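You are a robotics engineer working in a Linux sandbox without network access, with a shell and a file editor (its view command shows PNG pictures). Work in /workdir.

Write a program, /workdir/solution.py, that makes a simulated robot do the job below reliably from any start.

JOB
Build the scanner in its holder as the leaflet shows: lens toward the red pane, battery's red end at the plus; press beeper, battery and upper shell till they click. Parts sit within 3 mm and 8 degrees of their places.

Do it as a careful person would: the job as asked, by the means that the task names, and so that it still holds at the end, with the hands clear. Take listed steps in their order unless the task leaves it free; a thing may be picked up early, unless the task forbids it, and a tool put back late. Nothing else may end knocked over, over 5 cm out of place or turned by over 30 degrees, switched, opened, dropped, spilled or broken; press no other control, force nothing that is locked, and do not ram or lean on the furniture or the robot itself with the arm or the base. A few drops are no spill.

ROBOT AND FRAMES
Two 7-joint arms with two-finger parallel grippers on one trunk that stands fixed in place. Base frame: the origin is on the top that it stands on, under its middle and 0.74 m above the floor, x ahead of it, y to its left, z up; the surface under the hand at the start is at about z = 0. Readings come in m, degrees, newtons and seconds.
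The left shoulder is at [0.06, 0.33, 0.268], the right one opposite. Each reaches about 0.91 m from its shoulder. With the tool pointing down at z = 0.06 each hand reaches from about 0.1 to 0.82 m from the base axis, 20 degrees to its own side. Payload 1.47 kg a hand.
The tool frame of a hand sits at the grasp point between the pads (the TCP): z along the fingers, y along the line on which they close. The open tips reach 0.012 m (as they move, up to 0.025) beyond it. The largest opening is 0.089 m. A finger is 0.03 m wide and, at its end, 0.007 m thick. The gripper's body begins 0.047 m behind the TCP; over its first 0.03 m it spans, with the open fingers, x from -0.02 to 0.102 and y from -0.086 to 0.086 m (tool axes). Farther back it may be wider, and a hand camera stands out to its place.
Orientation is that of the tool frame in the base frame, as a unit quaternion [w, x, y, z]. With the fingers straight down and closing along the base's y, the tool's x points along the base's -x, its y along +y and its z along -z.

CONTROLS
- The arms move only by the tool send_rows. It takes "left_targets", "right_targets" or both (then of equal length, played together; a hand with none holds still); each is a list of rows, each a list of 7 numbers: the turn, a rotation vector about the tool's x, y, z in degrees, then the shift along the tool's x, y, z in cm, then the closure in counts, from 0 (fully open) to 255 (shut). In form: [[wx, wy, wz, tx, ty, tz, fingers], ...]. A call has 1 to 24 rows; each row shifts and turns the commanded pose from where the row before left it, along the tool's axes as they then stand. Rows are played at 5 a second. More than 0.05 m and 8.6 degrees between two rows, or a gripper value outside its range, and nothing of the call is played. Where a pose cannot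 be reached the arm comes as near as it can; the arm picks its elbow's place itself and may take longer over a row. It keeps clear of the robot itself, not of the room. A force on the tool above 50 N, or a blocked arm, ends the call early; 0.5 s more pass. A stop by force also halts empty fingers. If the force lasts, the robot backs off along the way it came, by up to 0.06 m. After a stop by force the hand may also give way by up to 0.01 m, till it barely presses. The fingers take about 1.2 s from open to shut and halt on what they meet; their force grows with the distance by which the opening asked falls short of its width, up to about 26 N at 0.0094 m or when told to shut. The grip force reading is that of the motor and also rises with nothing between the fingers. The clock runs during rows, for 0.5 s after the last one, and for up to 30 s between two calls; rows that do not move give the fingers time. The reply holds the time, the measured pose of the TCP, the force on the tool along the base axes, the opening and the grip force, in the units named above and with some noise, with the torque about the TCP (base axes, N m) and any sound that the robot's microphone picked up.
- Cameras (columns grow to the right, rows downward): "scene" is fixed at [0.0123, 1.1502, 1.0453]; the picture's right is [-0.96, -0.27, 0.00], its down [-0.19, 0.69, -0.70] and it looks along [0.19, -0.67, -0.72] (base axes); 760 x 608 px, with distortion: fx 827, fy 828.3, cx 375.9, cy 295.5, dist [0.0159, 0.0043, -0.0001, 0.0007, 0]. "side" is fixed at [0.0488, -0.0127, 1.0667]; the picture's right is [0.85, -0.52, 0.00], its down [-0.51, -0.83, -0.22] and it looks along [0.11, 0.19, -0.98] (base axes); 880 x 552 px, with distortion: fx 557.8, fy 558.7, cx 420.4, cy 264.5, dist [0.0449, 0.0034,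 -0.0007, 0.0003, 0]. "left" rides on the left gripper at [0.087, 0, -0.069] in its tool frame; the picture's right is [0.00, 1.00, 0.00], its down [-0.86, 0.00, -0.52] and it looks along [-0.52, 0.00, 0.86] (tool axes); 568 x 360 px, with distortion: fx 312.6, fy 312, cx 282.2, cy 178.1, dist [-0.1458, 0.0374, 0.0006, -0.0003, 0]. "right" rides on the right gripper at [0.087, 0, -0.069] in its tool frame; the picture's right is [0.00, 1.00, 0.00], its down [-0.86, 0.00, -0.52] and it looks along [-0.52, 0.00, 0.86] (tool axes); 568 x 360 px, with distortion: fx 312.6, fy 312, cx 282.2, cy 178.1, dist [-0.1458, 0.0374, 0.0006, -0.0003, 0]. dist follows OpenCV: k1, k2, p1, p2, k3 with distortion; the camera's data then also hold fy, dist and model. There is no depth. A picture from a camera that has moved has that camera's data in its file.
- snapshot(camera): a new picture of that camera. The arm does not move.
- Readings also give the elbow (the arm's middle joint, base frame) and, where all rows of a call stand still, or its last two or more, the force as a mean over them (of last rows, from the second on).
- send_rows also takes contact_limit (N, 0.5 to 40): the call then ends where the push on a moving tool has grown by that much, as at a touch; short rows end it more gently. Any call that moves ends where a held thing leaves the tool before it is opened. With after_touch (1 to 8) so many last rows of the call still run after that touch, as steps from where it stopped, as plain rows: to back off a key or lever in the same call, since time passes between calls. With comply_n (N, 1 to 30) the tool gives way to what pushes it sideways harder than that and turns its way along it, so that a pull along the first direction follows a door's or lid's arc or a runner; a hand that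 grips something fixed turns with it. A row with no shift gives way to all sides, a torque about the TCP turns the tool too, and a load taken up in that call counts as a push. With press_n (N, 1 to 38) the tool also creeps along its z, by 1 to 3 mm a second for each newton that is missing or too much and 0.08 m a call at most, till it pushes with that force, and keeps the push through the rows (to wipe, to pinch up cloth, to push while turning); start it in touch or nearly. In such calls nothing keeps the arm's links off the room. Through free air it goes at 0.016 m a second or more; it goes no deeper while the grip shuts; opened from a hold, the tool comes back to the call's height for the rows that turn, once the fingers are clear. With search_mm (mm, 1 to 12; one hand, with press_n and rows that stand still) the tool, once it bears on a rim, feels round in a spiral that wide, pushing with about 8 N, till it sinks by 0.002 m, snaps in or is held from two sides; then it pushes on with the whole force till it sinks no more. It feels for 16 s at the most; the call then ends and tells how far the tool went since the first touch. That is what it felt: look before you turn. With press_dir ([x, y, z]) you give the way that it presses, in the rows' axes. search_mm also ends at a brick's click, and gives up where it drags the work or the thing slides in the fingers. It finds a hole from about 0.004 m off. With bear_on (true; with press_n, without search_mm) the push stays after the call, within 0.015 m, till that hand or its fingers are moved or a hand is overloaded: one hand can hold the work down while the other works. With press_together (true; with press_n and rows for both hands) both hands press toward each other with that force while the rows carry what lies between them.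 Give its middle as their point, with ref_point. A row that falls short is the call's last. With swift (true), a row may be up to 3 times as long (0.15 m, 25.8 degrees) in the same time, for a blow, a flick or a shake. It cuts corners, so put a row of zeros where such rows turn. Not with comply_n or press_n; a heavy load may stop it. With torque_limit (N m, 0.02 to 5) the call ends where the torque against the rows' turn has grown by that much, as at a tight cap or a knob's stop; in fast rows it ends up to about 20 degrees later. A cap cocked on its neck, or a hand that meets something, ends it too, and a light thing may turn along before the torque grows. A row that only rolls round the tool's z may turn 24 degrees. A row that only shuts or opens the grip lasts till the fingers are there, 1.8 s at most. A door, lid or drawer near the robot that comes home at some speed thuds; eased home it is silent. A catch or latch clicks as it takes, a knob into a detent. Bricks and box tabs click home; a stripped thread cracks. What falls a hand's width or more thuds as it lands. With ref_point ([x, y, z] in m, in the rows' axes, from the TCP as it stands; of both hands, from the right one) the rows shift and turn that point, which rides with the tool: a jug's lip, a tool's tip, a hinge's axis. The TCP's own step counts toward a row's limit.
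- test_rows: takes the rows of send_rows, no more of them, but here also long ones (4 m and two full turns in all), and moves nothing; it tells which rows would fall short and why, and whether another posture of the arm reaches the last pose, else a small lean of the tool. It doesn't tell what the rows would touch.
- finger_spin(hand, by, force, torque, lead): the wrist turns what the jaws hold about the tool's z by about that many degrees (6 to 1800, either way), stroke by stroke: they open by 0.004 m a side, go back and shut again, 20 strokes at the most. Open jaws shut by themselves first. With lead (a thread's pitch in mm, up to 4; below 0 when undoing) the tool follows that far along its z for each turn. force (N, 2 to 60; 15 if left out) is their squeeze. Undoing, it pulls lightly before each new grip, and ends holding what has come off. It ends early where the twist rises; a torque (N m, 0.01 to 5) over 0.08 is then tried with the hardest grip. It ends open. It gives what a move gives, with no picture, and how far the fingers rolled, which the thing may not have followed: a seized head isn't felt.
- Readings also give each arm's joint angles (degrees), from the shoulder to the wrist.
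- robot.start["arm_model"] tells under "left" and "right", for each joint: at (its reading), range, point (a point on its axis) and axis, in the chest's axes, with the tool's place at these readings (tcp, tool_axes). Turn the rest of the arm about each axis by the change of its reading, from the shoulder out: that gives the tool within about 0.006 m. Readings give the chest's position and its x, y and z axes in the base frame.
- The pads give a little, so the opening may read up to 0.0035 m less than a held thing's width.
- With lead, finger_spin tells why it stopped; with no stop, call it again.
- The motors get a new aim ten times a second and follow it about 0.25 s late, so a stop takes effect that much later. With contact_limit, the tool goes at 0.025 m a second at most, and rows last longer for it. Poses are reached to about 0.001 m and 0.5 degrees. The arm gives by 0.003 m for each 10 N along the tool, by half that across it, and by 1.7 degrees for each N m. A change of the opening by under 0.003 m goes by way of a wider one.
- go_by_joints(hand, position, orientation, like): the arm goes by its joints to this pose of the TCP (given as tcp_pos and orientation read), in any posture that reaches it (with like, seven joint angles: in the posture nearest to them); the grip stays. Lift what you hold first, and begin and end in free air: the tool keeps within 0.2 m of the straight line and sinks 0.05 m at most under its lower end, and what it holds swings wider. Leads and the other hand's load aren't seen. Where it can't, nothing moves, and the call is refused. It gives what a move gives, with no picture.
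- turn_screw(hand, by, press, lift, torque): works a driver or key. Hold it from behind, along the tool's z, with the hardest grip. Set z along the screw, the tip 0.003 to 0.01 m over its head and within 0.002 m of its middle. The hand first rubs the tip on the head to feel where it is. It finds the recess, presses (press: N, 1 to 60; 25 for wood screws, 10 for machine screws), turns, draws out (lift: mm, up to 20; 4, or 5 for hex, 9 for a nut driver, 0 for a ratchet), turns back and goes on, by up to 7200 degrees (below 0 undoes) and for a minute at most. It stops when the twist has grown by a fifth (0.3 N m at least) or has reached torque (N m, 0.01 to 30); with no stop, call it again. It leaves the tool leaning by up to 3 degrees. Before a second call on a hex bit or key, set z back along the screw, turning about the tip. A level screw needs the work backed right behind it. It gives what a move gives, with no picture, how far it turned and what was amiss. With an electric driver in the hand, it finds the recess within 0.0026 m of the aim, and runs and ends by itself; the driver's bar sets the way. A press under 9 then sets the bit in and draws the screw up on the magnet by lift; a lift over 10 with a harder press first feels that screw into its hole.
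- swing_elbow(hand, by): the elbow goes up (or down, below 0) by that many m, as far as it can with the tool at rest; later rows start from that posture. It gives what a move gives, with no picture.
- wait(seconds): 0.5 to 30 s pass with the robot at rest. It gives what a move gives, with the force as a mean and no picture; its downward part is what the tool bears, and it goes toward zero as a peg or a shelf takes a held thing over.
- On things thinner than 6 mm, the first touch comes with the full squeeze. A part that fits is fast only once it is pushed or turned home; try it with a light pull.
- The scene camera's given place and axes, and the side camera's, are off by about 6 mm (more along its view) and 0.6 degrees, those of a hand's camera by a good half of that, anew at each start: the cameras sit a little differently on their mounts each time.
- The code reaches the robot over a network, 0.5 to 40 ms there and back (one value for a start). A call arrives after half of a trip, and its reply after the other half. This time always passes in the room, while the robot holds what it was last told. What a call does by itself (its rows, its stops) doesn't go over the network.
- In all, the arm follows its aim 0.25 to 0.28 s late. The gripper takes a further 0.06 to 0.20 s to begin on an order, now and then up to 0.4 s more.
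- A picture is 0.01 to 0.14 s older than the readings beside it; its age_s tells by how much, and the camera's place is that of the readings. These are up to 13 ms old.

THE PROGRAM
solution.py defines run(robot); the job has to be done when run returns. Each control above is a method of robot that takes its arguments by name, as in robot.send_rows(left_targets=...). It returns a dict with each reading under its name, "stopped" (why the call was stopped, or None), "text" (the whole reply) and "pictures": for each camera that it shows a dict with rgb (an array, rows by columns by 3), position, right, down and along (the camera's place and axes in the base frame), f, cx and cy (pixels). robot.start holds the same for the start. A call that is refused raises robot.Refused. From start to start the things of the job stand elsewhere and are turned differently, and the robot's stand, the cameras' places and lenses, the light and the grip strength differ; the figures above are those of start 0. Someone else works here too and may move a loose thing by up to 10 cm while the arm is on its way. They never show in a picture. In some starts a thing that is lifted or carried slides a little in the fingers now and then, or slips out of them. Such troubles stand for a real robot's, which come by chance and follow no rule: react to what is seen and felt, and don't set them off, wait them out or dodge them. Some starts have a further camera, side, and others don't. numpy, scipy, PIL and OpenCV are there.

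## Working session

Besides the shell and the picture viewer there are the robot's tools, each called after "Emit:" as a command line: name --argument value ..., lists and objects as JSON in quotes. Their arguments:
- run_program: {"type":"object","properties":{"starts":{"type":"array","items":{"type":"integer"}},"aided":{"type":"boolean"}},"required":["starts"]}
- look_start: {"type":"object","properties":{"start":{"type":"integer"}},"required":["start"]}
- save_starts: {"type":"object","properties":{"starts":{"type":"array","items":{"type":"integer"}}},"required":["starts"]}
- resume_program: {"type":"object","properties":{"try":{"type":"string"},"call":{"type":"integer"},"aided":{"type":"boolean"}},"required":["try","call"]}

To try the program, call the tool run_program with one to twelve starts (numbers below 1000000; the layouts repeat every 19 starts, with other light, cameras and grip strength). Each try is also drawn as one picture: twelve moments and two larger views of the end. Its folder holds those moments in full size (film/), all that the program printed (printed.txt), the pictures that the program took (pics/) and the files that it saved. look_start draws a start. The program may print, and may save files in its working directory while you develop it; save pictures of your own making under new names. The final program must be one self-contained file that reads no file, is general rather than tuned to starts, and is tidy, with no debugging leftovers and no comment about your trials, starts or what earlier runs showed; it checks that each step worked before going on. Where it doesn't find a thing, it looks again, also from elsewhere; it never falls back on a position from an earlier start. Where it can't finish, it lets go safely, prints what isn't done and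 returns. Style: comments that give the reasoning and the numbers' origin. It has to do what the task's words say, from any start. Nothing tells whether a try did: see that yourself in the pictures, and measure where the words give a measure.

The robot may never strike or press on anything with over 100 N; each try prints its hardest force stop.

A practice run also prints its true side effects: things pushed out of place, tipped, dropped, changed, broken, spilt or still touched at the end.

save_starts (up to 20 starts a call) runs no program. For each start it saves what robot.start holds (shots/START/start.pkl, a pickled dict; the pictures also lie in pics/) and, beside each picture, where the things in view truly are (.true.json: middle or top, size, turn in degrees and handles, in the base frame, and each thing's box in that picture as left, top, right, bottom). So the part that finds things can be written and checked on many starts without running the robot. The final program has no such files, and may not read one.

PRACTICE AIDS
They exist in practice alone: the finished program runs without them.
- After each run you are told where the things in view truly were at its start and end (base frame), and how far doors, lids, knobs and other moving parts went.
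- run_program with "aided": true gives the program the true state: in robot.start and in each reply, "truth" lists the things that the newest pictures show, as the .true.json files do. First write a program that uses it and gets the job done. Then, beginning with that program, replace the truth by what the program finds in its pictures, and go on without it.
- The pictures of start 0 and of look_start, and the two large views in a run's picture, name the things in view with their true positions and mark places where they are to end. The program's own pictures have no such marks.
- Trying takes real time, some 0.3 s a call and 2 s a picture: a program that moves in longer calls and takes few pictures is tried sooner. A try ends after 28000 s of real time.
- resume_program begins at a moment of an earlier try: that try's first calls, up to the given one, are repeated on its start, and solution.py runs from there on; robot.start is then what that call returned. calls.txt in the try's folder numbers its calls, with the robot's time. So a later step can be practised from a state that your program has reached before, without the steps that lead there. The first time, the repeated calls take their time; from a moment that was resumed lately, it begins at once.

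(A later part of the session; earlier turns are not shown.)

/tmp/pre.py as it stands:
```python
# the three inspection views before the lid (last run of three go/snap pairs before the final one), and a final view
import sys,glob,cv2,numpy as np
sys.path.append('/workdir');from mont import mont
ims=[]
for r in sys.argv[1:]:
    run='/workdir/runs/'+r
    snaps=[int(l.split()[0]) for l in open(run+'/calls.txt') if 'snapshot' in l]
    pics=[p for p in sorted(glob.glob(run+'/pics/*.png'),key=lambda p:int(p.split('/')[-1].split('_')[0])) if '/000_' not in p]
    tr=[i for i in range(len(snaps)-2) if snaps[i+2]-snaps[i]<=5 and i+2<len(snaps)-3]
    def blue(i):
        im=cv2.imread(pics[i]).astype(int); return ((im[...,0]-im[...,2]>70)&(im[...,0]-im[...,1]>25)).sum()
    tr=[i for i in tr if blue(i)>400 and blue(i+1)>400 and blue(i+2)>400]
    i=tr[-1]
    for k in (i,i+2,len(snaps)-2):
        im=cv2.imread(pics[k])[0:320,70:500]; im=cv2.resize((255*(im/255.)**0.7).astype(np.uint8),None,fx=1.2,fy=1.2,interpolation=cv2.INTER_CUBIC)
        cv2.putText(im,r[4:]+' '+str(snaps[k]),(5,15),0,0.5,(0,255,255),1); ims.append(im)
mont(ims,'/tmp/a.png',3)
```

```bash
cd /workdir; cmp solution.py runs/053_start96/solution.py && cmp solution.py runs/052_start86/solution.py && echo "same as tested"; python3 lint.py; grep -n "^import\|^from" solution.py; grep -n -i "truth\|pickle\|open(\|imwrite\|note(\|trial\|start [0-9]\|earlier run\|TODO" solution.py; grep -n "print(" solution.py; sed -n 1,30p solution.py; python3 /tmp/pre.py 053_start91 053_start93; python3 - <<'E'
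import cv2,numpy as np
a=[cv2.imread(f'/workdir/runs/{r}/film.png')[:600] for r in ('052_start90','053_start93')]
cv2.imwrite('/tmp/b.png',np.vstack(a))
E
```

```text
same as tested
2:import contextlib
3:import copy
4:import itertools
5:import re
6:from collections import Counter, namedtuple
8:import cv2
9:import numpy as np
10:from scipy import ndimage
11:from scipy.spatial.transform import Rotation
2185:                print(f"Trying again: {trouble}.")
2222:            print(f"Stopped: {trouble}.")
2224:    print("Not fitted: " + ", ".join(missing) + "." if missing else "The scanner is built.")
"""Build the hand scanner in its holder, in the leaflet's order."""
import contextlib
import copy
import itertools
import re
from collections import Counter, namedtuple

import cv2
import numpy as np
from scipy import ndimage
from scipy.spatial.transform import Rotation

MM = 1e-3
UP = np.array([0.0, 0.0, 1.0])


class Failed(Exception):
    """A step did not work out; the text says how."""


# -------------------------------------------------------------------------------------------------
# Geometry. Lengths are in m and angles in degrees, unless a comment or a name says otherwise.

def unit(v):
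    v = np.asarray(v, float)
    return v / np.maximum(np.linalg.norm(v, axis=-1, keepdims=True), 1e-12)


def spin(axis, angle):
    """Rotation matrices about an axis; both arguments may be stacks."""
```

View /tmp/a.png

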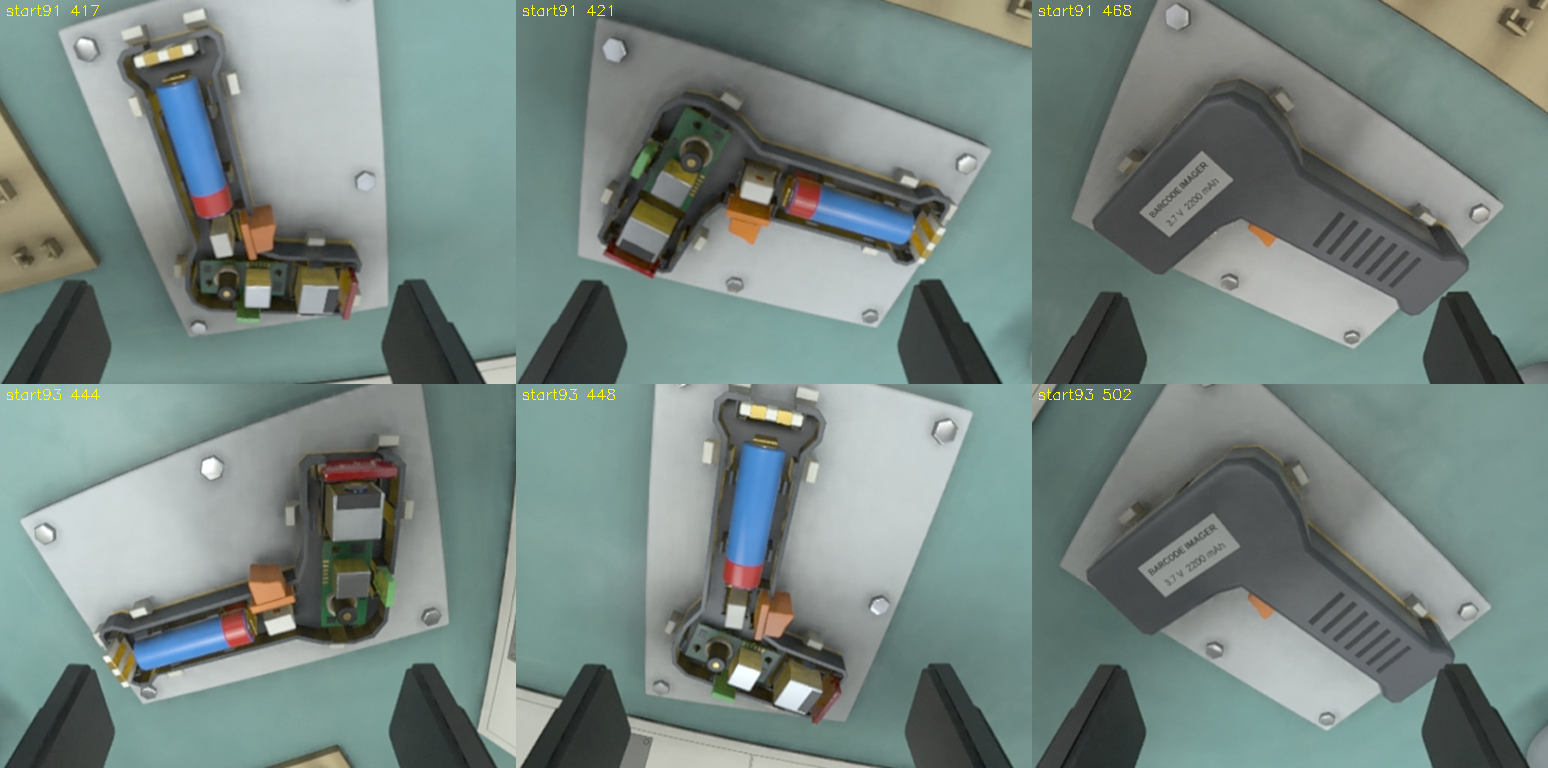

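View /tmp/b.png

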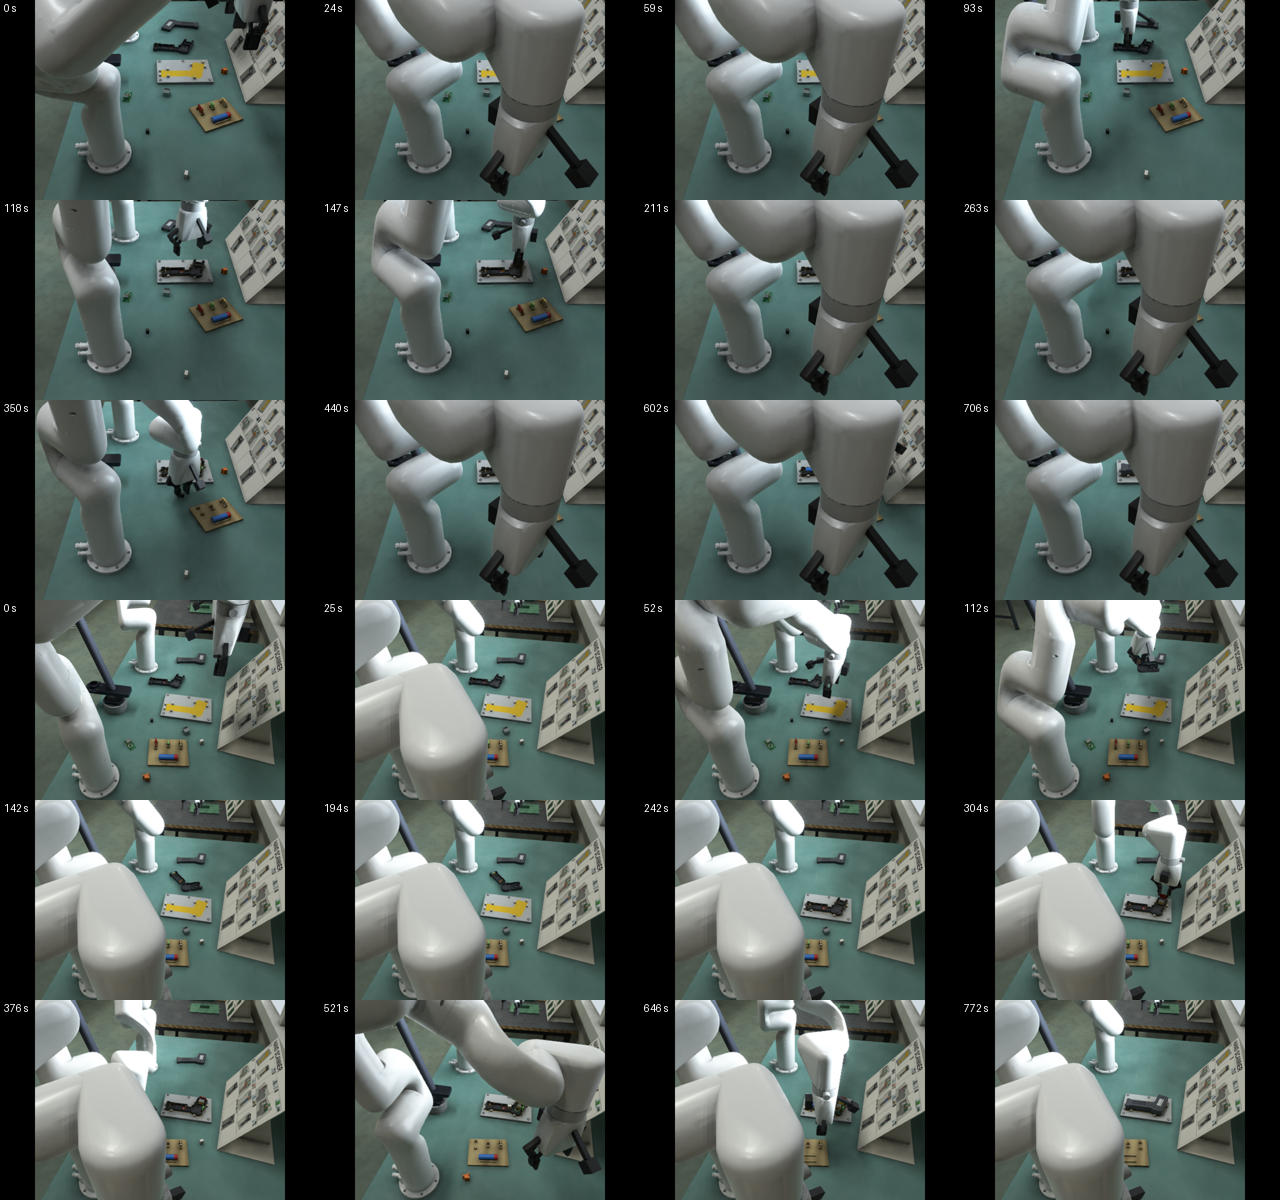

